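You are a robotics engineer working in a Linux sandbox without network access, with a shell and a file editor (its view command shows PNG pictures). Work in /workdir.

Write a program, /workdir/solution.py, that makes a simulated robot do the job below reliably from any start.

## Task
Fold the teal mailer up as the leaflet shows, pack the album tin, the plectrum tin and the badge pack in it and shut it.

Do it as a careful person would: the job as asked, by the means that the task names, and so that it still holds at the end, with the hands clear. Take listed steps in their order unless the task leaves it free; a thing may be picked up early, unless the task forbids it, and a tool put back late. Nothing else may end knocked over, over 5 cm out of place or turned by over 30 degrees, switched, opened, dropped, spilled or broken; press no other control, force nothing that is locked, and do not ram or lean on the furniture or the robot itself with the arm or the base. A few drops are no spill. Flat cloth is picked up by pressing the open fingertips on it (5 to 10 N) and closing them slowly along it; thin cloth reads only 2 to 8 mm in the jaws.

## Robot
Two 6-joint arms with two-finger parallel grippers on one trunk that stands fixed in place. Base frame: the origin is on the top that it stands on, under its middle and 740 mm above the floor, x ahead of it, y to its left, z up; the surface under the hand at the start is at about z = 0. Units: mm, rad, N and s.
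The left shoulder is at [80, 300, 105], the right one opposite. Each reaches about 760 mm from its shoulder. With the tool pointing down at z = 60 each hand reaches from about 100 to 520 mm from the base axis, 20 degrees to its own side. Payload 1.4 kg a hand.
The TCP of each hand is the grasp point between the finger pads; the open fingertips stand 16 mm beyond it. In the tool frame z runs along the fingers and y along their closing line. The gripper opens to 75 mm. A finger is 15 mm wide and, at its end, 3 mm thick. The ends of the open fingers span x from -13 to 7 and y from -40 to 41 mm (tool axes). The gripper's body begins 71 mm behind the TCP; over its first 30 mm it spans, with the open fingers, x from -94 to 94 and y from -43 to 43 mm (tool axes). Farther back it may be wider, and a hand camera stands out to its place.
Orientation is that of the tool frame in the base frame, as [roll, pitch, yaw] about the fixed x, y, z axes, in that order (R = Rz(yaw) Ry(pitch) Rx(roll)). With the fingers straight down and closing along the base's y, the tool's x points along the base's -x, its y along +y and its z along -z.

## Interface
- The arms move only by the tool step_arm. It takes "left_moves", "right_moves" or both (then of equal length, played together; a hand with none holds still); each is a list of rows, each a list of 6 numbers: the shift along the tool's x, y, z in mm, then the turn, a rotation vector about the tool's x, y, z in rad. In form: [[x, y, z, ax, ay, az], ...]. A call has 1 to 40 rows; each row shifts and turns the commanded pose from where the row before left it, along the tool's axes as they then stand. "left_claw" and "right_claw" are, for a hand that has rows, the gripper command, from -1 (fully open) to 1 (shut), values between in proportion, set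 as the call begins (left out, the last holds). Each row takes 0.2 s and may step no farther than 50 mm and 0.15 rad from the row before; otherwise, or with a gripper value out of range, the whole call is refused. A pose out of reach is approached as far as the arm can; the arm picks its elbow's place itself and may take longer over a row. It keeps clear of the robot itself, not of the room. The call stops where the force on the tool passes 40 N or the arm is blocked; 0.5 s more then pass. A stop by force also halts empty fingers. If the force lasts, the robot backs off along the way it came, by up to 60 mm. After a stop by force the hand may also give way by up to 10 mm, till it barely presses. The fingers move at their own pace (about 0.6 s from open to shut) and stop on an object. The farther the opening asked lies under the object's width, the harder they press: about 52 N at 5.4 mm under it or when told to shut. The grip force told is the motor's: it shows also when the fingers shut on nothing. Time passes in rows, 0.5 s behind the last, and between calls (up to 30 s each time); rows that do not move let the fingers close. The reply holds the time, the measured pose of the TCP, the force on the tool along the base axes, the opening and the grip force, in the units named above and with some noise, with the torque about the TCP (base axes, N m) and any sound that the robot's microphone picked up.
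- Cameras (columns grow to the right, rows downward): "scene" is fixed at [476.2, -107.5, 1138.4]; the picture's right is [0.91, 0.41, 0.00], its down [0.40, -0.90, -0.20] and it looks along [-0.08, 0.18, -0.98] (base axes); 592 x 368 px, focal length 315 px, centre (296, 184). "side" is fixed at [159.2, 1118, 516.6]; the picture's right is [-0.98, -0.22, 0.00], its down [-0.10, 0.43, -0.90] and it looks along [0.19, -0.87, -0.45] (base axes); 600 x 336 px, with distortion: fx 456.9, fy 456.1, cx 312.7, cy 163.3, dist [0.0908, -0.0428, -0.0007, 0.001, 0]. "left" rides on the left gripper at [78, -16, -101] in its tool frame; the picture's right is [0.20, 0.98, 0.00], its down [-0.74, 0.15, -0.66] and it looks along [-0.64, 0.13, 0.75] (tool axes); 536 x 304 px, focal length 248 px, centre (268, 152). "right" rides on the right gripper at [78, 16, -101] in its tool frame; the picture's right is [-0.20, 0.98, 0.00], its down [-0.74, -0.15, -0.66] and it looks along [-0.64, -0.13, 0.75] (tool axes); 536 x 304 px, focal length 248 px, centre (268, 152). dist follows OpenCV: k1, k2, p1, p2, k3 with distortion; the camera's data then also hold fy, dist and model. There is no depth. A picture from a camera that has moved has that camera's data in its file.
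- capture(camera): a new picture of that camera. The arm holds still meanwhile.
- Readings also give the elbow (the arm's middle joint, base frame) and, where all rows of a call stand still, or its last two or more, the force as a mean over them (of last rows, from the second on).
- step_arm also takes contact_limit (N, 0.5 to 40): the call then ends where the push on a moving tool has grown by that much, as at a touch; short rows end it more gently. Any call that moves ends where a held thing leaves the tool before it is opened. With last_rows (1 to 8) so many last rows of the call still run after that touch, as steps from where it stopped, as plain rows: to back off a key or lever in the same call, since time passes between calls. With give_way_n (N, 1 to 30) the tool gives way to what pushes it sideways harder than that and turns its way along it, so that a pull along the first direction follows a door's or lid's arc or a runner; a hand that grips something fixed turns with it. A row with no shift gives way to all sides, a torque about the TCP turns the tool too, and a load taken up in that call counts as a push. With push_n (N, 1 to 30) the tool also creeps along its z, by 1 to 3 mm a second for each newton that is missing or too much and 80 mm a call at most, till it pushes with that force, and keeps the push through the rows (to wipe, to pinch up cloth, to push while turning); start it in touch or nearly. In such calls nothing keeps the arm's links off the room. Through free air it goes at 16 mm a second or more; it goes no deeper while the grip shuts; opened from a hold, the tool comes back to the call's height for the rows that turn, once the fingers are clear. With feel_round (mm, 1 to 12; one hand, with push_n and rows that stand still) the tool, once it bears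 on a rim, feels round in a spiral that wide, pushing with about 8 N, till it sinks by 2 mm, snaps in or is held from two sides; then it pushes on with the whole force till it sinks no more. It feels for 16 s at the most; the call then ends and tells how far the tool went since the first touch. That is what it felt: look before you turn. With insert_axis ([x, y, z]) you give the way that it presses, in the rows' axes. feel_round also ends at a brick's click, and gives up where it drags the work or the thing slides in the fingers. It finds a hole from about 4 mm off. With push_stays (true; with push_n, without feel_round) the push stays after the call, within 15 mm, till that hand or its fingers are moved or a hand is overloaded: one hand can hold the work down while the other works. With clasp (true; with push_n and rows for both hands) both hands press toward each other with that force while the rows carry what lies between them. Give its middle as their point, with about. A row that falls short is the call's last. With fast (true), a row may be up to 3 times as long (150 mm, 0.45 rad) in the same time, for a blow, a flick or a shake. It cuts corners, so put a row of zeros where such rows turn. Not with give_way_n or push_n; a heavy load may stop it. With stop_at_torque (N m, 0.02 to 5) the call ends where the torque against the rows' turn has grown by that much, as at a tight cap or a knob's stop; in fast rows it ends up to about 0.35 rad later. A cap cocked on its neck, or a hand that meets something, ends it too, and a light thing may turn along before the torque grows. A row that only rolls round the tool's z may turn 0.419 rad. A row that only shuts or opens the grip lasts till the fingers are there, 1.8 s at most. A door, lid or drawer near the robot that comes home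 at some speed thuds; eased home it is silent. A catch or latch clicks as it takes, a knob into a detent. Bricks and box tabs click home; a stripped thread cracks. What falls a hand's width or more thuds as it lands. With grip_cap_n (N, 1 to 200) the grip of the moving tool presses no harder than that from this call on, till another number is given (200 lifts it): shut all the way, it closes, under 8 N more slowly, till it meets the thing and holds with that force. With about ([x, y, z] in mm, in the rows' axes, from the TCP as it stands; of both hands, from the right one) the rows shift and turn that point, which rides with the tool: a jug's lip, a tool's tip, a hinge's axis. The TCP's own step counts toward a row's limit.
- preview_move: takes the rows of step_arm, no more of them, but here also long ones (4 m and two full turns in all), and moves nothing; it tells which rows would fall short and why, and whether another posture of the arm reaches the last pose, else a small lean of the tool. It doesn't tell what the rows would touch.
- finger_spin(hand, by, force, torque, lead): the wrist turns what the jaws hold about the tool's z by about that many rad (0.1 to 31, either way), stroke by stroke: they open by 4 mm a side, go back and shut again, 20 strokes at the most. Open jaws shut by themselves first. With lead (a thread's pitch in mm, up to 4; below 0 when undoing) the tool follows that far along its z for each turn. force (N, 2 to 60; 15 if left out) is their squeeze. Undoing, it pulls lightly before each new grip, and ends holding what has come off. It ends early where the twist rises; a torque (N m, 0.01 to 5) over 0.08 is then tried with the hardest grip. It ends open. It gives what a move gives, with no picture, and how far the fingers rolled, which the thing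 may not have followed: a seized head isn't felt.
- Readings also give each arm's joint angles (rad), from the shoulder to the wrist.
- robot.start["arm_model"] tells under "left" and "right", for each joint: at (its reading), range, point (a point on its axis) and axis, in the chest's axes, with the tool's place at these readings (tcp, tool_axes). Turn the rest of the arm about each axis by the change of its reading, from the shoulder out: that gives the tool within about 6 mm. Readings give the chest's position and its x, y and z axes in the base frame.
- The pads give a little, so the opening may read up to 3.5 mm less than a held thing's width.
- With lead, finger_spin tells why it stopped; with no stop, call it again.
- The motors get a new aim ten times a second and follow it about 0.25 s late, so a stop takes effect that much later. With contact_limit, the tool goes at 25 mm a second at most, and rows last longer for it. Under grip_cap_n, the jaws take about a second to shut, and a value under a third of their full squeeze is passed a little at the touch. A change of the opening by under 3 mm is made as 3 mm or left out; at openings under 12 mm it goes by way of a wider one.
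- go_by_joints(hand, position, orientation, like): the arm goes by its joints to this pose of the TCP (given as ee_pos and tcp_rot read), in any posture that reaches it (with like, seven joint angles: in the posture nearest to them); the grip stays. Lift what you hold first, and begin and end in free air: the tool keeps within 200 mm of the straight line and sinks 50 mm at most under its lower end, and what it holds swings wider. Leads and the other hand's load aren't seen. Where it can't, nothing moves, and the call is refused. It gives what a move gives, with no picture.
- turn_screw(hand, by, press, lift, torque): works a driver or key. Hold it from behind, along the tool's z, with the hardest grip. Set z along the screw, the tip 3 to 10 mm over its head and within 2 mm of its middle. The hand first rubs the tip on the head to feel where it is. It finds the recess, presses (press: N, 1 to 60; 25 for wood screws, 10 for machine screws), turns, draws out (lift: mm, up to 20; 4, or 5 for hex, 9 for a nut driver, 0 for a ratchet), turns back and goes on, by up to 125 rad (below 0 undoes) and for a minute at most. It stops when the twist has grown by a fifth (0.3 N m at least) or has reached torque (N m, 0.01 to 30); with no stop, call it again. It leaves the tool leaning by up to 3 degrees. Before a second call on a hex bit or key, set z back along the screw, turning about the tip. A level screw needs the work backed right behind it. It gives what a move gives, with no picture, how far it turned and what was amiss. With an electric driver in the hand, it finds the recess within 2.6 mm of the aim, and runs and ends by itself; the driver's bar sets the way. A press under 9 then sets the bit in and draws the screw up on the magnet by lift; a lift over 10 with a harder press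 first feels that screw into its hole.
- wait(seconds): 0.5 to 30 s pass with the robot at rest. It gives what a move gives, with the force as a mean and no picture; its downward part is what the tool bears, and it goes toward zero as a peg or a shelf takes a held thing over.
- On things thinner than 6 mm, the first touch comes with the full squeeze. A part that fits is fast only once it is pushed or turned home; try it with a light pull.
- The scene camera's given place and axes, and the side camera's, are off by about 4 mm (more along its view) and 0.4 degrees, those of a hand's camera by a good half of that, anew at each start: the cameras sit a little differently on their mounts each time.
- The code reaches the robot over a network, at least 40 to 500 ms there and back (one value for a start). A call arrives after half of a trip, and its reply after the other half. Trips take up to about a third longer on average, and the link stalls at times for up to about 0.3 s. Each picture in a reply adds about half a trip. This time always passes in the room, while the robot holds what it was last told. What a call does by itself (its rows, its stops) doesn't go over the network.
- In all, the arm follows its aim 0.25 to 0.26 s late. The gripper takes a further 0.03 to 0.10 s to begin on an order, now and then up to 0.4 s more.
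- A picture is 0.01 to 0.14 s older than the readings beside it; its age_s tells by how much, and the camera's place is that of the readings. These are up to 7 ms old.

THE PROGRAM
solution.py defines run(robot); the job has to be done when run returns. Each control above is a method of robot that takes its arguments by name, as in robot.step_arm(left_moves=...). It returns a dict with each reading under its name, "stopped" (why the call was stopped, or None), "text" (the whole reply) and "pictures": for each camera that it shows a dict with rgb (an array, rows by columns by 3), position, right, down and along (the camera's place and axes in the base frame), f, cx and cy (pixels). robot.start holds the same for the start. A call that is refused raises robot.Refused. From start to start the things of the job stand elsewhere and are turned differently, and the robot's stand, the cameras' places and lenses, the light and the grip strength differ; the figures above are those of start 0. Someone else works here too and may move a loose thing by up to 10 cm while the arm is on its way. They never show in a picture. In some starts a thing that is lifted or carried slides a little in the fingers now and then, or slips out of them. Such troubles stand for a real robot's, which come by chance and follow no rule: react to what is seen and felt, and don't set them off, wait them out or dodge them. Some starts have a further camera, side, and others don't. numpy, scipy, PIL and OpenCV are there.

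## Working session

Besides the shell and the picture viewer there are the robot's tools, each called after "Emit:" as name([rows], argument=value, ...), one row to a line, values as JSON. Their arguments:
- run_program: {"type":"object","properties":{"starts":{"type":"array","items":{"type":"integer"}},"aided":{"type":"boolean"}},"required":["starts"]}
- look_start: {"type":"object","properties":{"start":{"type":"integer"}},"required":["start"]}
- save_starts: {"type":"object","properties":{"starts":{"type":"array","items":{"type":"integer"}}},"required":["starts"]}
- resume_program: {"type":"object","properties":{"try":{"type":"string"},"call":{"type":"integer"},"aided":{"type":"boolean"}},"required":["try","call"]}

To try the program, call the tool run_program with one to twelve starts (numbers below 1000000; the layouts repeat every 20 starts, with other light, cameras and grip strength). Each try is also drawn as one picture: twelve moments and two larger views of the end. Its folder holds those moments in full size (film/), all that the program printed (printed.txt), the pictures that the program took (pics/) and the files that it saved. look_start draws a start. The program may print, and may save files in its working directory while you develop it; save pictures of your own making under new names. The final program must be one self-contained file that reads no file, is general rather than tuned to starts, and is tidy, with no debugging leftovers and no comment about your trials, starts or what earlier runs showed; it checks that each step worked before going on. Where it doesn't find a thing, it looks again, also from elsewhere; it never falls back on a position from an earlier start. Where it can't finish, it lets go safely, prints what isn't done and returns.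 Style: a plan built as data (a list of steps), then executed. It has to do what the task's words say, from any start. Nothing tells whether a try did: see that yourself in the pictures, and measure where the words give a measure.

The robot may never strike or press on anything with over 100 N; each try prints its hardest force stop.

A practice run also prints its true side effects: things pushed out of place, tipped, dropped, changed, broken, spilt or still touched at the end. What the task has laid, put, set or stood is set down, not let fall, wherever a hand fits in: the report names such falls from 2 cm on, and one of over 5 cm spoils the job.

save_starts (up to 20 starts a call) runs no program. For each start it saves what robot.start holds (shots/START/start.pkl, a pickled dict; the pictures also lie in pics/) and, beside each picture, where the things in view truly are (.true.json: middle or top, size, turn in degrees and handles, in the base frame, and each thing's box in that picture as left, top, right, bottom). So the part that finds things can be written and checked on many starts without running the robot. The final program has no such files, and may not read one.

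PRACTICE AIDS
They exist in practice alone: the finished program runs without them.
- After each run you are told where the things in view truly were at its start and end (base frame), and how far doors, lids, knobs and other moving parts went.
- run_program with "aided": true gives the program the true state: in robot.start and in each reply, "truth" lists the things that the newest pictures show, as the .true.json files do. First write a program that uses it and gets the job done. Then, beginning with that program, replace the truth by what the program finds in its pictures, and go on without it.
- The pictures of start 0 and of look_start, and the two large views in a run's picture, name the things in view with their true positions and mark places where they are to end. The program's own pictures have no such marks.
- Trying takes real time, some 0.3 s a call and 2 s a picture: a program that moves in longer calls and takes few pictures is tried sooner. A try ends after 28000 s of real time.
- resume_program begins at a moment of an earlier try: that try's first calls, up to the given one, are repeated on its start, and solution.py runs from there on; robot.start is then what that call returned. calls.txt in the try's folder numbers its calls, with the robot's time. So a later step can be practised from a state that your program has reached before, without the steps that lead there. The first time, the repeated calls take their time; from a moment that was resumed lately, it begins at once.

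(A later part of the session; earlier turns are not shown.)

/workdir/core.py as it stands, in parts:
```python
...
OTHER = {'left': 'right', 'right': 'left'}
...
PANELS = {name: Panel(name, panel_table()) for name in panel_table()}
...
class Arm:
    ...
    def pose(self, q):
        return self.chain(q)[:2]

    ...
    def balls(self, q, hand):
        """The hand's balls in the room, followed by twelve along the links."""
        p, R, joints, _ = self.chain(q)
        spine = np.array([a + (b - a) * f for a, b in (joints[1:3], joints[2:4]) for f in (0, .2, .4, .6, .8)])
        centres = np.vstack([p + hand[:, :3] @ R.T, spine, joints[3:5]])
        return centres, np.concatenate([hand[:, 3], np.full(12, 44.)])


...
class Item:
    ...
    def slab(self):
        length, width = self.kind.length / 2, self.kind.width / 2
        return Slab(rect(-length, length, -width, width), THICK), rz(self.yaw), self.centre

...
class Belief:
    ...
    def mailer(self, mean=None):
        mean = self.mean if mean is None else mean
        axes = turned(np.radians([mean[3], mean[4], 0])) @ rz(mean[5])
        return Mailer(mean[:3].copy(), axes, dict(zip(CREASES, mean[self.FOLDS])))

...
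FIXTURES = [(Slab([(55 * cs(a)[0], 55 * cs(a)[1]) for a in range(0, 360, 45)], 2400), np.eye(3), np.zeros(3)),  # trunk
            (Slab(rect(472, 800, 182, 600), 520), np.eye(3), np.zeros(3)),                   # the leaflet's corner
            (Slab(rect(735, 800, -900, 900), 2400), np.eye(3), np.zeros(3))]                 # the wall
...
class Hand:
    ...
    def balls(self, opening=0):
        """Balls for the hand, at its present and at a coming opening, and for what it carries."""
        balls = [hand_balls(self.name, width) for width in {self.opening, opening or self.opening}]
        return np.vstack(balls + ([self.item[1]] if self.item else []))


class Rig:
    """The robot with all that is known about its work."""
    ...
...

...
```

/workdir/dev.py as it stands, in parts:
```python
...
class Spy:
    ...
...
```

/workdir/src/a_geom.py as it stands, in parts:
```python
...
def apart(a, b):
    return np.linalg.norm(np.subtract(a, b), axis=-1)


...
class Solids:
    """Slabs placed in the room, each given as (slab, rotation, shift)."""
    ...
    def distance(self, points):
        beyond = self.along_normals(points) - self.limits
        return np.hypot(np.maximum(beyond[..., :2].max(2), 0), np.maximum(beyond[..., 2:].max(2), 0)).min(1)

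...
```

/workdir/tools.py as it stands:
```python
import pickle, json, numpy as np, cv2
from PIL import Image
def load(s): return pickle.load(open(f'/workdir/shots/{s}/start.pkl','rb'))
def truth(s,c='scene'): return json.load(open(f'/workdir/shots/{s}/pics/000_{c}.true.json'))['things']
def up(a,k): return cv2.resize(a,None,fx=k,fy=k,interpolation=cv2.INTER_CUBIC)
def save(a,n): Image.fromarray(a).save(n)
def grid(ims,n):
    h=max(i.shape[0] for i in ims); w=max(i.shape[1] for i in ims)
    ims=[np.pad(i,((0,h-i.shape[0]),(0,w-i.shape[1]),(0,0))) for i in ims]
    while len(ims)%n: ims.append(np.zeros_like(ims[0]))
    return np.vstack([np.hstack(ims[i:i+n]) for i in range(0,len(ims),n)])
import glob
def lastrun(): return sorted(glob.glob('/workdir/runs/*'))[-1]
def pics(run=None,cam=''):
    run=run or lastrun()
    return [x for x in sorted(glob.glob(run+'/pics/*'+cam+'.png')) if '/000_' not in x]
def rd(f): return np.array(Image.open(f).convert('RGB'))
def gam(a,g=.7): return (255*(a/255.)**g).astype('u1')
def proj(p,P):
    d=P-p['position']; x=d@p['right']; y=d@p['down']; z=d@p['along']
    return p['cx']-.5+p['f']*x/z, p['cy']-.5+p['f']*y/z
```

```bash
    hinge, away = panel.crease + x * X, panel.away
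    edge = hinge + away * panel.length

    def go(place, push=TCP, share=0, step=10):
        rig.move(hand, [rig.at(place, leaning(-away, tilt - 4 * share, 180), push=push)], step, lead=False)
    rig.approach(hand, 0, edge + 15 * away + 35 * Z, leaning(-away, tilt, 180))
    go(edge + 15 * away - 3 * Z, -5 * Z)
    table = rig.tip(hand)[2] * Z
    go(edge + 3 * away + table, -force * away - 6 * Z)
    go(edge + 3 * away + table + 3 * Z, -force * away + Z, step=3)
    for angle in (8, 14, 20, 26, 33, 42):
        along, up = away * cs(angle)[0] + Z * cs(angle)[1], Z * cs(angle)[0] - away * cs(angle)[1]
        go(hinge + along * panel.length + 3 * away + table, up * (1.5 + .08 * angle) - force * along, angle / 40, 4)
        if apart(rig.local(rig.tip(hand)), hinge) < panel.length - 17:
            break
    height = rig.tip(hand)[2] + 3
    go(edge + 22 * away + height * Z, step=15)
    rig.belief.expect({crease: 12})
    rig.inspect(hand, {crease: (-2, 30)})


def start_crease(rig, hand, crease, x):
    for tilt in (-3, 2, -7, -3):
        if rig.angle(crease) < 8.5:
            pry(rig, hand, crease, x, tilt)
    require(rig.angle(crease) >= 8.5, f'the edge of the {crease} does not come up')


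def lift_tuck(rig):
    """Raises the far edge of the tuck flap a little, so that a finger can get under the lid."""
    if rig.angle('tuck') < 8.5:
        hold_down(rig, 'right', (0, 200), leaning(Y, 25, -170), 19)
        start_crease(rig, 'left', 'tuck', 0)
        let_go(rig, 'right')


def behind(rig, crease, x, axes, angle, radius, force):
    """The fingertip behind a wall that stands at this angle, pushing it on."""
    panel = PANELS[crease]
    along, up = panel.away * cs(angle)[0] + Z * cs(angle)[1], Z * cs(angle)[0] - panel.away * cs(angle)[1]
    return rig.at(panel.crease + x * X + 1.5 * Z + along * radius - 4 * up, axes, push=up * force)


def fold_front(rig):
    """Folds the front wall well past upright, since it springs back."""
    hold_down(rig, 'left', (-25, 28), leaning(-Y, 25, 170), 19)
    start_crease(rig, 'right', 'front', -25)
    axes = leaning(Y, 45, 180)
    for force in (19, 23, 26):
        rig.approach('right', 0, (-25, -155, 25), axes)
        rig.move('right', [rig.at((-25, -145, 4), axes), rig.at((-25, -119, 4), axes)], step=10)
        arc = [behind(rig, 'front', -25, axes, angle, 58, 4) for angle in (25, 40, 55, 70, 85, 100, 115, 130, 140)]
        rig.move('right', arc, lead=False)
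        rig.move('right', [behind(rig, 'front', -25, axes, *press) for press in ((150, 58, 10), (160, 58, force))], 6, lead=False)
        rig.move('right', [rig.at((-25, y, z), axes) for y, z in ((-30, 45), (-70, 75), (-125, 105))])
        rig.belief.expect({'front': 80})
        rig.inspect('right', {'front': (0, 105), 'left front ear': (-45, 10), 'right front ear': (-45, 10)})
        if rig.angle('front') > 72:
            return let_go(rig, 'left')
        start_crease(rig, 'right', 'front', -25)
    raise Trouble('the front wall does not stay up')


def fold_back(rig):
    """Carries tuck flap, lid and back wall over on one finger, and presses the crease till the wall stays upright."""
    if rig.angle('back') < 8:
        lift_tuck(rig)
    hold_down(rig, 'right', (-160, 15), leaning(X, 25, -90), 18)
    axes = leaning(-Y, 50, 180)

    def push(steps, step):
        rig.move('left', [behind(rig, 'back', -55, axes, *each) for each in steps], step, lead=False)
    for force in (27, 30, 32):
        if rig.angle('back') < 50:
            rig.approach('left', 0, (-55, 340, 35), axes)
            rig.move('left', [rig.at((-55, 330, 4), axes), rig.at((-55, 298, 4), axes)], step=12)
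            push([(angle, radius, 240 / radius) for angle, radius in (
                (8, 238), (16, 236), (25, 233), (35, 230), (45, 226), (55, 222), (65, 218), (80, 214), (100, 210),
                (95, 150), (92, 100), (90, 60))], 20)
        else:
            rig.approach('left', 0, (-55, 150, 55), axes)
        push([(angle, 58, 4) for angle in (90, 105, 120, 130, 140)], 15)
        push([(150, 58, 12), (155, 58, 20), (150, 58, 8), (155, 58, 20), (158, 58, force - 4)], 8)
        push([(155, 58, 10), (160, 58, force - 4), (162, 58, force)], 8)
        rig.move('left', [rig.at((-55, y, z), axes) for y, z in ((30, 42), (75, 62), (160, 85))])
        rig.belief.expect({'back': 90, 'left back ear': -25, 'right back ear': -25})
        rig.inspect('left', {'back': (0, 108), 'left back ear': (-55, 10), 'right back ear': (-55, 10)})
        if rig.angle('back') > 88:
            return let_go(rig, 'right')
    raise Trouble('the back wall does not stay upright')


# ---------------------------------------------------------------- holding the box by its front wall

def pinch_front(rig, hand, x, camera, forward):
    let_go(rig, hand)

    def grasp(radius):
        angle = rig.angle('front')
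        return (x, -59 - radius * cs(angle)[0], 1.5 + radius * cs(angle)[1]), rx(90 - angle) @ upright(camera, forward), TCP
    rig.approach(hand, 49, *grasp(118))
    rig.move(hand, [rig.at(*grasp(100)), rig.at(*grasp(58))])
    rig.grip(hand, 0)
    require(rig.width(hand) < 8, 'the front wall is not between the fingers')
    rig.hands[hand].pinch = (x, camera)
    rig.belief.loosen(3)


def hold_front(rig, hand):
    """Has this hand, and only this one, hold the front wall at its own side."""
    let_go(rig, OTHER[hand])
    grasp = (55 * SIDE[hand], 90 - 90 * SIDE[hand])
    if rig.hands[hand].pinch != grasp:
        pinch_front(rig, hand, *grasp, 30)


def swing(rig, hand, point, axis, angle):
    """Turns the hand about an axis given in the mailer's frame."""
    place, axes = rig.belief.arm(hand).pose(rig.hands[hand].q)
    pivot = rig.at(point, np.eye(3))
    turn = turned(pivot.axes @ axis * np.radians(angle))
    rig.move(hand, [Aim(pivot.place + turn @ (place - pivot.place), turn @ axes, TCP)], step=6, rest=1)


def carry(rig, hand, goal, yaw):
    """Drags the box by its front wall."""
    (origin, _), turn = rig.frame(), wrap(yaw - rig.belief.mean[5])
    place, axes = rig.belief.arm(hand).pose(rig.hands[hand].q)
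    aims = [Aim(origin + (goal - origin) * f + rz(turn * f) @ (place - origin) + 2 * Z, rz(turn * f) @ axes, TCP)
            for f in np.linspace(0, 1, max(2, int(abs(turn) / 6), int(apart(goal, origin) / 15)) + 1)]
    rig.move(hand, aims + [raised(aims[-1], -2)], step=30, rest=1)
    rig.belief.lay(goal, yaw, 6)
    rig.inspect(OTHER[hand], {'front': (55, 100), 'back': (60, 105)})


def turn_box(rig):
    """Turns the box so that its front is toward the robot and a hand can work at each side."""
    goal = vec(305, 0, 0)
    for _ in range(4):
        yaw = wrap(rig.belief.mean[5])
        if abs(yaw + 90) < 5 and apart(rig.frame()[0], goal) < 12:
            return
        if yaw > -40:
            rig.go_home('left')
            pinch_front(rig, 'right', -20, 180, 10)
            carry(rig, 'right', vec(310, -30, 0), -55)
        else:
            hold_front(rig, 'right')
            carry(rig, 'right', goal, -90)
    raise Trouble('the box does not turn with the hand')


# ---------------------------------------------------------------- ears and side walls

# Fingertip paths at the right side (x, y, z, down, back, roll); they are mirrored for the left.
EAR_PATHS = {
    'back ear': ([(185, 115, 65, 40, 12, -20), (122, 105, 26, 40, 12, -20), (133, 52, 24, 40, 12, -20),
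                  (120, 29, 24, 40, 12, -20), (95, 22, 27, 40, 24, -20), (73, 33, 29, 40, 36, -20),
                  (62, 47, 28, 40, 36, -20), (58, 57, 26, 40, 36, -20), (56, 64, 25, 40, 36, -20)],
                 [(62, 25, 45, 40, 36, -20), (80, 10, 95, 40, 30, -20), (150, 0, 110, 40, 20, -20)]),
    'front ear': ([(160, -112, 70, 40, -15, 80), (122, -102, 40, 40, -15, 80), (133, -54, 36, 40, -15, 80),
                   (120, -31, 36, 40, -15, 80), (95, -22, 37, 40, -15, 80), (73, -28, 37, 40, -15, 80),
                   (62, -41, 36, 40, -24, 80), (58, -52, 36, 40, -24, 80), (56, -60, 36, 40, -24, 80)],
                  [(62, -25, 50, 40, -20, 80), (80, -10, 100, 40, -15, 80), (150, 0, 110, 40, -15, 80)])}
NUDGE = ([(190, 170, 125, 35, 30, 0), (130, 170, 125, 35, 30, 0), (128, 100, 140, 35, 20, 0), (128, 62, 142, 35, 10, 0)],
         [(128, 110, 140, 35, 10, 0), (200, 110, 140, 35, 10, 0)])


def sweep_finger(rig, hand, path):
    there, back = ([((SIDE[hand] * x, y, z), inward(hand, *angles)) for x, y, z, *angles in leg] for leg in path)
    rig.approach(hand, 0, *there[0])
    rig.move(hand, [rig.at(*pose) for pose in there], step=12, rest=1)
    rig.move(hand, [rig.at(*pose) for pose in back])


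def fold_ear(rig, hand, ear):
    """Sweeps an ear round until it lies against its own wall; it springs back to about a right angle."""
    crease = f'{hand} {ear}'
    for _ in range(3):
        if rig.angle(crease) < 72:
            hold_front(rig, OTHER[hand])
            sweep_finger(rig, hand, EAR_PATHS[ear])
            rig.belief.expect({crease: 83})
            rig.inspect(hand, {'back': (55, 105), crease: (-50, 110)})
    require(rig.angle(crease) >= 72, f'the {crease} does not stay in')


def square_up(rig, hand):
    """Sets front and back wall upright, so that the side wall will pass between them and over the ears."""
    holder = OTHER[hand]
    hold_front(rig, holder)
    for _ in range(4):
        rig.inspect(hand, {'front': (60, 100), 'back': (55, 105)})
        if abs(rig.angle('front') - 87) > 2.5:
            swing(rig, holder, (0, -59, 1.5), X, rig.angle('front') - 87)
            rig.belief.expect({'front': 87})
        elif rig.angle('back') < 86:
            sweep_finger(rig, hand, NUDGE)
            rig.belief.expect({'back': 90})
        else:
            return


def roll_wall(rig, hand):
    """Raises a side wall and rolls it over the ears and down inside, with the open hand astride it."""
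    side, holder = SIDE[hand], OTHER[hand]

    def pose(x, z, tilt, opening=0, forward=10, push=(0, 0)):
        """For the outer fingertip."""
        return (side * x, -12, z), ry(side * tilt) @ upright(-90, forward), (0, side * opening / 2, 16), (side * push[0], 0, push[1])

    def go(poses, step=12, **options):
        rig.move(hand, [rig.at(*each) for each in poses], step, **options)

    def under(angle):
        return 98.3 + 128 * cs(angle)[0] + 4 * cs(angle)[1], 1.5 + 128 * cs(angle)[1] - 4 * cs(angle)[0]

    def over(angle):
        return 95 - 52 * cs(angle)[1] + 4 * cs(angle)[0], 74.5 + 52 * cs(angle)[0] + 4 * cs(angle)[1]
    rig.approach(hand, 0, *pose(275, 45, 55))
    go([pose(272, 12, 55)])
    swing(rig, holder, (-side * 98, 0, 0), Y, -side * 7)
    go([pose(228, 12, 55), pose(*under(12), 55)])
    swing(rig, holder, (-side * 98, 0, 0), Y, side * 7)
    go([pose(*under(angle), 55) for angle in (22, 35)])
    go([pose(*under(35), 55, OPEN)], opening=OPEN)
    go([pose(*under(angle), 45, OPEN) for angle in (50, 65, 80, 90, 98)], 14)
    go([pose(*over(angle), tilt, OPEN, 20, -2 * np.array(cs(angle))) for angle, tilt in ((30, 38), (50, 28), (70, 18), (90, 8))])
    go([pose(x, z, 0, OPEN, 20, (1, -3)) for x, z in ((44, 65), (45, 52), (49, 38), (56, 25))], 10)


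def latch(rig, hand):
    """Pinches the rolled wall flat, then draws it down with a light grip until both tabs click into the floor."""
    def go(z, force=0, step=10, **options):
        rig.move(hand, [rig.at((SIDE[hand] * 95, -12, z), upright(-90, 20), push=-force * Z)], step, **options)
    rig.clicks = 0
    for cap in (200, 35, 35):
        go(32, opening=0, cap=cap, rest=4)
        rig.grip(hand, 15)
        if rig.clicks < 2:
            rig.grip(hand, 0, cap=8, rows=6)
        for force in (16, 24, 28):
            if rig.clicks < 2:
                go(27, force, 5, rest=1, lead=False)
        go(30)
        if rig.clicks >= 2:
            break
    rig.grip(hand, 38, rows=4)
    go(105, step=20)


def fold_side(rig, hand):
    for ear in EAR_PATHS:
        fold_ear(rig, hand, ear)
    square_up(rig, hand)
    roll_wall(rig, hand)
    latch(rig, hand)
    rig.belief.expect({f'{hand} outer': 90, f'{hand} top': 83, f'{hand} inner': 97,
                       f'{hand} front ear': 90, f'{hand} back ear': 90}, 3)
    if rig.clicks < 2:
        rig.inspect(hand, {f'{hand} outer': (0, 100), f'{hand} top': (0, 95), f'{hand} inner': (0, 105)})
        raise Trouble(f'the tabs of the {hand} wall did not click')
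    rig.inspect(hand)
    let_go(rig, OTHER[hand])


# ---------------------------------------------------------------- the lid

def on_lid(rig, lean, place, axes, point=TIP, push=TCP):
    """An aim given for the lid standing upright, as it is when the lid leans that far forward."""
    back = rig.angle('back')
    hinge = vec(0, 60.5 + 72.8 * cs(back)[0], 1.5 + 72.8 * cs(back)[1])
    return rig.at(hinge + rx(lean) @ (vec(*place) - (0, 60.5, 74.3)), rx(lean) @ axes, point, push)


def fold_left_wing(rig):
    """Folds the left wing flat on the lid with the open hand, and keeps the two pinched as a handle."""
    hold_front(rig, 'right')
    axes, z = inward('left', 20, 0, 90), 130
    finger = (0, -OPEN / 2 * np.sign(axes[1, 1]), 16)

    def at_wing(angle, radius=48):
        return rig.at((-87 - radius * cs(angle)[0], 64 - radius * cs(angle)[1], z), axes, finger)
    rig.approach('left', OPEN, (-178, 95, z), inward('left', 28, 15, 90), finger)
    rig.move('left', [at_wing(-28, 52)] + [at_wing(angle) for angle in (0, 20, 45, 70, 90, 110, 125, 135)], step=14)
    rig.move('left', [on_lid(rig, 0, (-58, 61, z), axes)], step=30, opening=0, rest=4)
    rig.hands['left'].pinch = 'wing'
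    rig.belief.expect({'left wing': 172, 'lid': 90 - rig.angle('back')})
    let_go(rig, 'right')


def fold_right_wing(rig):
    """Pushes the right wing in and holds it there while the left hand lowers the lid far enough to catch it."""
    def at_wing(angle, lean=0, radius=46):
        place = (87 + radius * cs(angle)[0] + 4 * cs(angle)[1], 64 - radius * cs(angle)[1] + 4 * cs(angle)[0], 134)
        return on_lid(rig, lean, place, rx(-lean) @ inward('right', 30, np.interp(angle, [-25, 90], [0, 15]), 70))

    def handle(lean):
        return on_lid(rig, lean, (-58, 61, 130), inward('left', 20, 0, 90))
    rig.approach('right', 0, (178, 92, 134), inward('right', 30, 15, 70))
    rig.move('right', [at_wing(-28, 0, 52)] + [at_wing(angle) for angle in (0, 20, 45, 70, 90, 112)], step=14)
    leans = range(5, 41, 5)
    rig.move_both({'left': [handle(lean) for lean in leans], 'right': [at_wing(112, lean) for lean in leans]}, step=25)
    last = at_wing(112, 40)
    rig.move_both({'left': [handle(45)], 'right': [last._replace(place=last.place + rig.frame()[1] @ (70, -10, 25))]}, step=20)
    rig.belief.expect({'right wing': 90, 'lid': 135 - rig.angle('back')})
    rig.inspect('right', {'lid': (20, 65), 'tuck': (-5, 100), 'right wing': (-10, 115)})


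def tuck_in(rig):
    """Bends the tuck flap under between the right hand's fingers, and leads it down behind the front wall."""
    def on_tuck(bend, lean, radius):
        return on_lid(rig, lean, (25, 60.5 - radius * cs(bend)[1] + 2 * cs(bend)[0],
                                  189.3 + radius * cs(bend)[0] + 2 * cs(bend)[1]), np.eye(3)).place

    def on_top(lean, radius, x=25):
        return on_lid(rig, lean, (x, 62.5, 189.3 - radius), np.eye(3)).place
    R = rig.frame()[1]
    finger = vec(0, -OPEN / 2 * np.sign(upright(0)[1, 1]), 16)

    def pushing(bend, lean, force=4.5):
        slope = lean + bend
        axes = rx(np.interp(slope, [50, 125], [15, 0])) @ upright(0, np.interp(slope, [50, 125], [45, 35]))
        return Aim(on_tuck(bend, lean, 54), R @ axes, finger, R @ vec(0, -cs(slope)[0], -cs(slope)[1]) * force)

    def astride(bend, lean, force):
        low, high = on_tuck(bend, lean, 48), on_top(lean, 48)
        _, y, z = (high - low) @ R
        return Aim((low + high) / 2, R @ rx(np.degrees(np.arctan2(z, y))) @ upright(0, 35), TIP, -force * Z)
    lean = rig.angle('lid') + rig.angle('back') - 90
    rig.travel('right', rig.at((25, -48, 222), rx(15) @ upright(0, 48), finger), OPEN)
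    rig.move('right', [pushing(-5, lean, 0)] + [pushing(bend, lean) for bend in (10, 30, 50, 65, 82)], step=14)
    for bend in (90, 100, 112, 124):
        rig.move('right', [astride(bend, lean, 3)], 8, opening=apart(on_tuck(bend, lean, 48), on_top(lean, 48)), rest=1)
    place, axes = rig.belief.arm('left').pose(rig.hands['left'].q)
    rig.move('left', [Aim(place + R @ rx(lean) @ (0, 4, 0), axes, TCP)], opening=24, rest=3)
    rig.move('left', [Aim(place + R @ rx(lean) @ (-60, 4, 20), axes, TCP)])
    rig.hands['left'].pinch = None
    rig.belief.expect({'left wing': 90, 'tuck': 118})
    presser = inward('left', 50, 25, 90)
    rig.travel('left', rig.at((-130, -20, 160), presser))
    rig.move('right', [astride(124, lean, 4) for lean in (50, 55, 60, 65)], step=8)
    rig.move('left', [Aim(on_top(45, 30, -55), R @ presser), Aim(on_top(66, 30, -55), R @ presser, TIP, -4 * Z)])
    last = astride(124, 65, 0)
    rig.move('right', [last], opening=OPEN, rest=3)
    rig.move('right', [last._replace(place=last.place + R @ step) for step in ((40, -25, 55), (130, -35, 60))], step=30)
    rig.move('left', [Aim(on_top(lean, 30, -55), R @ presser, TIP, -force * Z)
                      for lean, force in ((72, 4), (80, 5), (88, 6), (90, 12), (90, 18))], step=8, rest=1)
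    rig.move('left', [Aim(on_top(90, 30, -55), R @ presser), rig.at((-55, -30, 110), presser), rig.at((-150, -40, 160), presser)], 10)
    rig.belief.expect({'lid': 90, 'tuck': 90, 'left wing': 90, 'right wing': 90}, 3)
    rig.inspect('left', {'lid': (20, 95)})
    require(rig.angle('lid') + rig.angle('back') > 175, 'the lid does not stay shut')


def clear_hands(rig):
    for hand in HANDS:
        let_go(rig, hand)
        rig.go_home(hand)
E
cat > src/g_plan.py <<'E'


# ---------------------------------------------------------------- the plan

PLAN = [
    ('find the mailer', find_mailer),
    ('line the cameras up', calibrate, 3),
    ('lay the things aside', clear_table),
    ('slide the mailer into place', slide),
    ('line the cameras up there', calibrate, 4),
    ('lift the edge of the tuck flap', lift_tuck),
    ('fold up the front wall', fold_front),
    ('fold up the back wall', fold_back),
    ('turn the box', turn_box),
    ('fold in the left back ear', fold_ear, 'left', 'back ear'),
    ('fold in the left front ear', fold_ear, 'left', 'front ear'),
    ('fold in the right back ear', fold_ear, 'right', 'back ear'),
    ('fold in the right front ear', fold_ear, 'right', 'front ear'),
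    ('roll the right wall', fold_side, 'right'),
    ('roll the left wall', fold_side, 'left'),
    ('pack the album tin', pack, 'album tin'),
    ('pack the plectrum tin', pack, 'plectrum tin'),
    ('pack the badge pack', pack, 'badge pack'),
    ('fold the left wing', fold_left_wing),
    ('fold the right wing', fold_right_wing),
    ('tuck the flap in and shut the lid', tuck_in),
    ('take the hands away', clear_hands),
]
TRIES = 3


def recover(rig):
    """Frees both hands after a mishap."""
    for hand in HANDS:
        own = rig.hands[hand]
        if own.item and not -6 < rig.width(hand) - KINDS[own.item[0]].width < 3:
            own.item = None
        if own.pinch:
            let_go(rig, hand)
        rig.back_out(hand)


def perform(rig, what, action, *arguments):
    for attempt in range(TRIES):
        try:
            if attempt:
                recover(rig)
            action(rig, *arguments)
            return True
        except Trouble as trouble:
            print(f'Trying to {what}: {trouble}.')
    return False


def run(robot):
    rig = Rig(robot)
    for index, step in enumerate(PLAN):
        if not perform(rig, *step):
            perform(rig, 'let go', recover)
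            perform(rig, *PLAN[-1])
            print('Not done:', '; '.join(what for what, *_ in PLAN[index:-1]))
            return
    print('The mailer is folded, packed and shut.')
E
python - <<'E'
s=open('src/a_geom.py').read(); s=s.replace('import copy\n','import copy\nimport itertools\n'); open('src/a_geom.py','w').write(s)
s=open('src/e_motion.py').read()
s=s.replace('def room(self, hand, opening=0, without=None):','def room(self, hand, opening=0, without=None, table=True):')
s=s.replace('''        solids = Solids(self.belief.mailer().slabs + items + FIXTURES)
''','''        solids = Solids([slab for slab in self.belief.mailer().slabs if table or slab[1][2, 2] < .99] + items + FIXTURES)
''').replace('(centres[:, 2] - radii).min(),\n','(centres[:, 2] - radii).min() if table else np.inf,\n')
open('src/e_motion.py','w').write(s)
E
cat > dev.py <<'E'
"""dev harness: logs truth beside belief, saves state at step starts, resumes."""
import os
os.environ['OMP_NUM_THREADS']=os.environ['OPENBLAS_NUM_THREADS']='1'
import sys,glob,time,traceback,inspect as _insp
import core
from dbg import *
cv2.setNumThreads(1)
try:
    import threadpoolctl; threadpoolctl.threadpool_limits(1)
except Exception: pass
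class Spy:
    def __init__(s,robot): s.r=robot; s.start=robot.start; s.n=0; s.true=None; s.T={}; s.t=robot.start['t']; s.f=open('log.txt','a',buffering=1); s.rig=None; s.Refused=robot.Refused; s.lastang={}; s.take(robot.start)
    def take(s,r):
        s.t=r.get('t',s.t)
        if 'truth' in r:
            s.true=true_mailer(r['truth'],s.true); s.T.update({t['name']:t for t in r['truth']})
    def log(s,*a): print(s.n,*a,file=s.f)
    def angs(s,changed=True):
        if s.true is None: return ''
        A={k:round(v) for k,v in s.true.angles.items()}; o=' '.join(f'{SHORT[k]}={v}' for k,v in A.items() if (abs(v-s.lastang.get(k,0))>=2 if changed else abs(v)>1))
        pose=(*s.true.place.round(),round(s.true.yaw))
        if not changed or np.abs(np.subtract(pose,s.lastang.get('pose',(0,0,0,0)))).max()>=2: o+=' @%d,%d,%d,%d'%pose; s.lastang['pose']=pose
        s.lastang.update({k:v for k,v in A.items() if abs(v-s.lastang.get(k,0))>=2}); return o
    def where(s):
        return '>'.join(f.function for f in _insp.stack(0)[::-1] if f.filename.endswith('core.py') and f.function not in ('perform','play','move','go','both','move_both','journey','push','<lambda>','glance','picture'))
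    def step_arm(s,**k):
        r=s.r.step_arm(**k); s.n+=1; s.take(r); rig=s.rig; o=''
        for h in HANDS:
            if h+'_moves' in k:
                H=rig.hands[h]; A=rig.belief.arm(h); p,R=A.pose(H.read_joints(r)); p1,R1=A.pose(H.q); M=rig.frame()[1]
                f=lambda v:','.join('%.0f'%x for x in v)
                o+=f" {h[0]}[{f(rig.local(p+R@TIP))}] e[{f((p+R@TIP-p1-R1@TIP)@M)}] F[{f(np.array(r[h+'_wrist_force'])@M)}]"+(f" w{r[h+'_gripper_width']:.1f}" if h+'_claw' in k else '')
        ex=[l for l in r['text'].split('\n') if not l.startswith(('t:','left_','right_','chest','left joints','right joints'))]
        s.log(s.where().split('>',1)[-1][-34:],o,s.angs(),*ex); return r
    def capture(s,**k):
        r=s.r.capture(**k); s.n+=1; s.take(r); return r
    def __getattr__(s,n):
        def f(**k): r=getattr(s.r,n)(**k); s.n+=1; s.take(r); return r
        return f
_absorb=Belief.absorb; SPY=None
def absorb(self,views,watch):
    pre=(self.mean.copy(),self.cov.copy()); t0=time.process_time(); ok=_absorb(self,views,watch); s=SPY; m=self.mailer(); o=''
    if s.true is not None:
        o='d[%.0f,%.0f,%.1f]'%(*(m.place-s.true.place)[:2],wrap(m.yaw-s.true.yaw))
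        o+=''.join(f" {SHORT[k]}:{m.angles[k]:.0f}/{s.true.angles[k]:.0f}"+('(%d/%d%s)'%(*self.support[k],'' if self.sure_of(k) else '?') if k in (watch or {}) else '') for k in CREASES if k in (watch or {}) or abs(m.angles[k]-s.true.angles[k])>5)
    s.log('  LOOK' if ok else '  MISFIT',views[0].name,o)
    os.makedirs('looks',exist_ok=True)
    with open(f'looks/{s.n}.pkl','wb') as f: pickle.dump(dict(views=[{k:v for k,v in x.__dict__.items() if k not in ('excess','teal','covered')} for x in views],watch=watch,pre=pre,post=self.mean.copy(),true=s.true,arms=self.arms,ok=ok),f)
    return ok
Belief.absorb=absorb
def go(robot,src=None,until=None,plan=None):
    global SPY
    spy=SPY=Spy(robot); first=0; plan=plan or core.PLAN; saves=[]
    if robot.start['t']>0:
        cands=[x for r in ([src] if isinstance(src,str) else src) for f in glob.glob(f'/workdir/runs/{r}_*/states.pkl') for x in pickle.load(open(f,'rb'))]
        x=min(cands,key=lambda x:abs(x['t']-robot.start['t'])+np.abs(np.subtract(x['rig']['readings']['left_joint angles'],robot.start['left_joint angles'])).sum()*10)
        rig=Rig.__new__(Rig); rig.__dict__.update(x['rig']); rig.robot=spy; spy.n=x['n']; spy.true=x['true']; spy.T=x['T']; first=[p[0] for p in plan].index(x['what'])
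    else: rig=Rig(spy)
    spy.rig=rig; summary=[]
    core.print=lambda *a:(spy.log('!!',*a),summary.append('!%d %s'%(spy.n,' '.join(map(str,a)).split(': ',1)[-1])))
    try:
        for step in plan[first:]:
            spy.n+=0
            saves.append(copy.deepcopy(dict(what=step[0],n=spy.n,t=spy.t,true=spy.true,T=spy.T,rig={k:(v if k!='readings' else {a:b for a,b in v.items() if a!='pictures'}) for k,v in rig.__dict__.items() if k!='robot'})))
            pickle.dump(saves,open('states.pkl','wb'))
            spy.log('##',step[0],'t=%.0f'%spy.t,spy.angs(False))
            if step[0]==until: break
            if not perform(rig,*step): summary.append('FAILED '+step[0]); break
    except Exception:
        spy.log(traceback.format_exc()); summary.append(traceback.format_exc()[-420:])
    spy.log('## END t=%.0f cpu=%.0f'%(spy.t,time.process_time()),spy.angs(False))
    print('\n'.join(summary[-6:])); print(spy.n,spy.angs(False))
E
cat > tmp/fake.py <<'E'
"""kinematic dry run with a rendered mailer: catches code errors, reach and room problems"""
import sys,os; sys.path.insert(0,'/workdir'); os.makedirs('/tmp/dry',exist_ok=True); os.chdir('/tmp/dry')
if os.path.exists('log.txt'): os.remove('log.txt')
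import dev, core
from dbg import *
from tools import load,truth
class Fake:
    class Refused(Exception): pass
    def __init__(s,n):
        s.start=load(n); s.S=dict(s.start); s.arm={h:Arm(s.S['arm_model'][h],vec(0,0,105)) for h in HANDS}; s.q={h:np.array(s.S[h+'_joint angles'])[JOINTS] for h in HANDS}
        s.pose={h:(np.array(s.S[h+'_ee_pos']),Rotation.from_euler('xyz',s.S[h+'_tcp_rot']).as_matrix()) for h in HANDS}; s.T={t['name']:t for t in truth(n)}; s.t=0; s.worst=0
    def capture(s,camera): return {'pictures':{camera:s.start['pictures'][camera]}}
    def step_arm(s,**k):
        rig=dev.SPY.rig
        for h in HANDS:
            for r in k.get(h+'_moves',[]):
                assert np.linalg.norm(r[:3])<=50 and np.linalg.norm(r[3:])<=.15
                p,R=s.pose[h]; s.pose[h]=(p+R@r[:3],R@turned(r[3:])); s.q[h],e=s.arm[h].solve(*s.pose[h],s.q[h])
            if h+'_moves' in k:
                H=rig.hands[h]; m=min(s.arm[h].margin(q) for q in H.trail[-len(k[h+'_moves']):])
                if m<.06: dev.SPY.log('   MARGIN',h,round(m,2),np.minimum(H.q-H.arm.range[:,0],H.arm.range[:,1]-H.q).round(2))
                s.S[h+'_joint angles']=list(np.insert(H.q,2,0)); s.S[h+'_ee_pos']=s.pose[h][0]; s.n=len(k[h+'_moves'])
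            if h+'_claw' in k:
                w=37.5*(1-k[h+'_claw']); near=[i for i in rig.items.values() if apart(i.centre,s.pose[h][0])<40]
                s.S[h+'_gripper_width']=max(w,near[0].kind.width if near else 0)
        s.t+=.2*s.n+.5; s.S.update(t=s.t,text='t: 1\nheard: click, click' if k.get('grip_cap_n')==8 else 't: 1'); return dict(s.S)
def main(n,until=None):
    F=Fake(n); m=true_mailer(truth(n)); st={'n':0}
    def search(B,view,reach,turn):
        if turn==180: B.lay(m.place,m.yaw,3)
    def absorb(B,views,watch): B.support={c:(50,50) for c in CREASES}; B.cov=np.diag(np.minimum(np.diag(B.cov),1)); return True
    items={k:Item(k,F.T[k]['centre'],F.T[k]['yaw']) for k in KINDS if k in F.T}
    for k,p in zip(KINDS,((330,-330),(450,-300),(400,-200))): items.setdefault(k,Item(k,(*p,8),30))
    rel=core.release
    def release(rig):
        H=rig.hands['right']; items[H.item[0]]=Item(H.item[0],(*rig.tip('right',H.item[1][:,:3].mean(0))[:2],8),0); rel(rig)
    Belief.search=search; Belief.absorb=absorb; core.spot=lambda v,name,z=0:copy.copy(items[name]); core.release=release
    dev.go(F,until=until); core.release=rel
if __name__=='__main__':
    for n in sys.argv[2:]: main(int(n),sys.argv[1] or None)
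E
python build.py; time python tmp/fake.py "" 0; grep -n "##\|MARGIN\|!!" /tmp/dry/log.txt | cut -c1-150
```

```text
!76 there is no room for the left hand.
!77 there is no room for the left hand.
!78 there is no room for the left hand.
FAILED slide the mailer into place
78 
1:0 ## find the mailer t=0 
4:3 ## line the cameras up t=4 
13:17 ## lay the things aside t=34 
38:53 ## slide the mailer into place t=76 
52:76 !! Trying to slide the mailer into place: there is no room for the left hand.
54:77 !! Trying to slide the mailer into place: there is no room for the left hand.
56:78 !! Trying to slide the mailer into place: there is no room for the left hand.
57:78 ## END t=103 cpu=12 
real	0m14.552s
user	0m11.952s
sys	0m0.150s
```

```bash
cd /workdir; cat >> dev.py <<'E'
def explain(rig,hand,q,opening=0):
    arm,own=rig.belief.arm(hand),rig.hands[hand].balls(opening); c,r=arm.balls(q,own); o,orr=rig.balls(OTHER[hand]); n=len(own)
    D={k:(Solids([s]).distance(c)-r).min() for k,s in [*zip(PANELS,rig.belief.mailer().slabs),*((k,i.slab()) for k,i in rig.items.items()),*zip(('pole','leaflet','wall'),FIXTURES)]}
    D.update(table=(c[:,2]-r).min(),other=(cdist(c,o)-r[:,None]-orr).min()-5,upper=(cdist(c[:n],c[n:n+4])-r[:n,None]-r[n:n+4]).min(),column=(apart(c[:n],arm.base+45*Z)-r[:n]-60).min())
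    return {k:round(v) for k,v in sorted(D.items(),key=lambda x:x[1])[:2]}
_journey=Rig.journey
def journey(rig,hand,goal,opening=None):
    e=explain(rig,hand,goal,opening)
    if min(e.values())<8: SPY.log('   TIGHT',hand,e,rig.belief.arm(hand).pose(goal)[0].round())
    return _journey(rig,hand,goal,opening)
Rig.journey=journey
E
time python tmp/fake.py "lift the edge of the tuck flap" 0; sed -n '/## slide/,$p' /tmp/dry/log.txt | cut -c1-170
```

```text
!76 there is no room for the left hand.
!77 there is no room for the left hand.
!78 there is no room for the left hand.
FAILED slide the mailer into place
78 
53 ## slide the mailer into place t=76 
54 stroke>travel  l[-168,78,35] e[0,0,0] F[-0,-0,0] w0.0 
55 stroke>travel  r[168,78,35] e[0,-0,0] F[-0,1,0] w0.0 
58 stroke  l[-168,78,-7] e[-0,0,0] F[-0,-0,0] r[168,78,-7] e[0,-0,0] F[-0,1,0] 
59 stroke  l[-134,58,-11] e[-0,-0,0] F[-0,-0,0] r[134,58,-11] e[-0,-0,0] F[-0,1,0] 
60 stroke  l[4,125,-11] e[-0,-0,0] F[-0,-0,0] r[272,125,-11] e[-0,-0,0] F[-0,1,0] 
61 stroke  l[-30,145,50] e[-0,0,-0] F[-0,-0,0] r[306,145,50] e[0,-0,-0] F[-0,1,0] 
65 stroke>travel  l[-168,78,35] e[0,-0,0] F[-0,-0,0] w0.0 
66 stroke>travel  r[168,-78,35] e[-0,0,0] F[-0,1,0] w0.0 
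69 stroke  l[-168,78,-7] e[-0,0,0] F[-0,-0,0] r[168,-78,-7] e[0,0,0] F[-0,1,0] 
70 stroke  l[-135,53,-11] e[-0,0,0] F[-0,-0,0] r[135,-53,-11] e[0,-0,0] F[-0,1,0] 
71 stroke  l[-98,-41,-11] e[0,-0,0] F[-0,-0,0] r[170,70,-11] e[0,-0,0] F[-0,1,0] 
72 stroke  l[-139,-46,50] e[-0,-0,0] F[-0,-0,0] r[211,75,50] e[-0,-0,-0] F[-0,1,0] 
75    TIGHT left {'leaflet': -15, 'table': 34} [411. 176.  51.]
76 stroke>travel>go_home>travel  r[221,-281,150] e[-0,0,-0] F[0,1,0] w75.0 
76 !! Trying to slide the mailer into place: there is no room for the left hand.
76    TIGHT left {'leaflet': -15, 'table': 34} [411. 176.  51.]
77 stroke>travel>go_home>travel  r[221,-281,150] e[-0,0,-0] F[0,1,0] w75.0 
77 !! Trying to slide the mailer into place: there is no room for the left hand.
77    TIGHT left {'leaflet': -15, 'table': 34} [411. 176.  51.]
78 stroke>travel>go_home>travel  r[221,-281,150] e[-0,0,-0] F[0,1,0] w75.0 
78 !! Trying to slide the mailer into place: there is no room for the left hand.
78 ## END t=103 cpu=10 
real	0m10.677s
user	0m10.379s
sys	0m0.079s
```

```bash
cd /workdir; ls; wc -l src/*.py dev.py dbg.py tmp/fake.py; cat src/a_geom.py
```

```text
__pycache__
build.py
core.py
dbg.py
dev.py
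geo.py
kin.py
lib.py
model.py
ops.py
pics
runs
shots
solution.py
src
start0
tmp
tools.py
  191 src/a_geom.py
   91 src/b_arm.py
  223 src/c_view.py
  172 src/d_belief.py
  328 src/e_motion.py
  615 src/f_steps.py
   63 src/g_plan.py
   83 dev.py
   22 dbg.py
   40 tmp/fake.py
 1828 total
"""Folds the teal mailer up as its leaflet shows, packs the three things in it and shuts it.

The cameras fit a model of the mailer, a tree of stiff panels, to the edges that they see; the same
fit finds out by how much the arms' readings are off. All handling is laid out in the mailer's own
frame. PLAN, at the end, lists the steps. Each step looks at what it did and is tried again if need be.
Lengths are in mm, forces in N and angles in degrees, but those of joints in rad.
"""
import copy
import itertools
from collections import namedtuple

import cv2
import numpy as np
from scipy.linalg import block_diag
from scipy.spatial.distance import cdist
from scipy.spatial.transform import Rotation

X, Y, Z = np.eye(3)
HANDS = ('left', 'right')
SIDE = {'left': -1, 'right': 1}
OTHER = {'left': 'right', 'right': 'left'}


class Trouble(Exception):
    """Something did not go as it should."""


# ---------------------------------------------------------------- small geometry

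def vec(*a):
    return np.array(a, float)


def unit(v):
    return np.asarray(v, float) / np.linalg.norm(v)


def cs(deg):
    return np.cos(np.radians(deg)), np.sin(np.radians(deg))


def wrap(deg):
    return (deg + 180) % 360 - 180


def turned(rotvec):
    return cv2.Rodrigues(np.asarray(rotvec, float))[0]


def rotvec(R):
    return Rotation.from_matrix(R).as_rotvec()


def rx(deg):
    return turned(X * np.radians(deg))


def ry(deg):
    return turned(Y * np.radians(deg))


def rz(deg):
    return turned(Z * np.radians(deg))


def squared_up(M):
    U, _, V = np.linalg.svd(M)
    return U @ V


def apart(a, b):
    return np.linalg.norm(np.subtract(a, b), axis=-1)


def rect(x0, x1, y0, y1):
    return [(x0, y0), (x1, y0), (x1, y1), (x0, y1)]


class Slab:
    """A convex outline in its own plane z = 0, given a thickness."""

    def __init__(self, outline, thickness):
        corners = np.array([(x, y, 0) for x, y in outline], float)
        if cv2.contourArea(corners[:, :2].astype(np.float32), True) < 0:
            corners = corners[::-1]
        self.corners = corners
        self.sides = np.roll(corners, -1, 0) - corners
        self.outward = np.array([unit(np.cross(side, Z)) for side in self.sides])
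        self.limits = (self.outward * corners).sum(1)
        padded = np.arange(10) % len(corners)
        self.face_normals = np.vstack([Z, -Z, self.outward[padded]])
        self.face_limits = np.r_[thickness / 2, thickness / 2, self.limits[padded]]


class Solids:
    """Slabs placed in the room, each given as (slab, rotation, shift)."""

    def __init__(self, placed):
        self.normals = np.array([slab.face_normals @ R.T for slab, R, _ in placed])
        self.limits = np.array([slab.face_limits + slab.face_normals @ R.T @ t for slab, R, t in placed])

    def along_normals(self, vectors):
        return (vectors @ self.normals.reshape(-1, 3).T).reshape(len(vectors), *self.limits.shape)

    def distance(self, points):
        beyond = self.along_normals(points) - self.limits
        return np.hypot(np.maximum(beyond[..., :2].max(2), 0), np.maximum(beyond[..., 2:].max(2), 0)).min(1)

    def first_hit(self, eye, rays):
        """How far along each ray the nearest slab begins."""
        rate = self.along_normals(rays) + 1e-12
        reach = (self.limits - self.normals @ eye) / rate
        enter, leave = np.where(rate < 0, reach, 0).max(2), np.where(rate > 0, reach, np.inf).min(2)
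        return np.where(enter < leave, enter, np.inf).min(1)


# ---------------------------------------------------------------- the mailer
# Mailer frame: origin under the middle of its floor, X to its right, Y toward the lid, Z up.

CARD = 3


def panel_table():
    """name: (parent, a point on the crease, the way from the crease into the panel, flat outline)"""
    ear = [(95, 62.5), (148, 62.5), (148, 114), (125, 127), (95, 129)]
    wing = [(87, 135), (100, 136), (117, 144), (134, 160), (150, 181), (150, 216), (87, 239)]
    tuck = [(-81, 246.6), (81, 246.6), (81, 298), (76, 308), (66, 313), (-66, 313), (-76, 308), (-81, 298)]
    table = {'floor': (None, (0, 0), (0, 1), rect(-98.3, 98.3, -59, 59)),
             'front': ('floor', (0, -59), (0, -1), rect(-95, 95, -131.5, -59)),
             'back': ('floor', (0, 59), (0, 1), rect(-95, 95, 59, 131.8)),
             'lid': ('back', (0, 131.8), (0, 1), rect(-87, 87, 131.8, 246.6)),
             'tuck': ('lid', (0, 246.6), (0, 1), tuck)}
    for hand, s in SIDE.items():
        for name, parent, outline in (('front ear', 'front', [(x, -y) for x, y in ear]), ('back ear', 'back', ear),
                                      ('wing', 'lid', wing), ('outer', 'floor', rect(98.3, 171.3, -59, 59)),
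                                      ('top', hand + ' outer', rect(171.3, 178, -57, 57)),
                                      ('inner', hand + ' top', [(178, -56), (249, -53), (249, 53), (178, 56)])):
            table[hand + ' ' + name] = (parent, (s * outline[0][0], 0), (s, 0), [(s * x, y) for x, y in outline])
    return table


class Panel(Slab):
    """One stiff piece of card, with points along its edges for the cameras to look for."""

    def __init__(self, name, table):
        self.parent, crease, away, outline = table[name]
        super().__init__(outline, CARD)
        self.crease, self.away = vec(*crease, 0), vec(*away, 0)
        self.axis = np.cross(self.away, Z)
        self.length = ((self.corners - self.crease) @ self.away).max()
        creases = [vec(*c, 0) for n, (parent, c, _, _) in table.items() if parent and name in (n, parent)]
        rows = []
        for corner, side, out, limit in zip(self.corners, self.sides, self.outward, self.limits):
            is_cut = not any(abs(out @ c - limit) < .1 and abs(out @ unit(c)) > .999 for c in creases)
            count = int(np.linalg.norm(side) / 6)
            rows += [(*(corner + side * (i + .5) / count), *out, is_cut) for i in range(count)]
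        rows = np.array(rows)
        self.points, self.normals, self.cut = rows[:, :3], rows[:, 3:6], rows[:, 6] > 0
        self.hangs_on = []
        while table[name][0]:
            self.hangs_on.append(name)
            name = table[name][0]


PANELS = {name: Panel(name, panel_table()) for name in panel_table()}
CREASES = list(PANELS)[1:]
SWUNG = np.array([[name in panel.hangs_on for name in CREASES] for panel in PANELS.values()])


class Mailer:
    """Where the mailer lies and the angle of each crease; frames take each flat panel to its place."""

    def __init__(self, place, axes, angles):
        self.place, self.axes, self.angles = place, axes, angles
        self.frames = {'floor': (axes, place + axes @ Z * CARD / 2)}
        for name in CREASES:
            panel = PANELS[name]
            R, t = self.frames[panel.parent]
            fold = turned(panel.axis * np.radians(angles[name]))
            self.frames[name] = (R @ fold, t + R @ (panel.crease - fold @ panel.crease))
        self.slabs = [(PANELS[name], R, t) for name, (R, t) in self.frames.items()]

    @property
    def yaw(self):
        return np.degrees(np.arctan2(self.axes[1, 0], self.axes[0, 0]))

    def folded(self, angles):
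        return Mailer(self.place, self.axes, self.angles | angles)

    def moved(self, shift, turn=0):
        return Mailer(self.place + shift, rz(turn) @ self.axes, self.angles)
```

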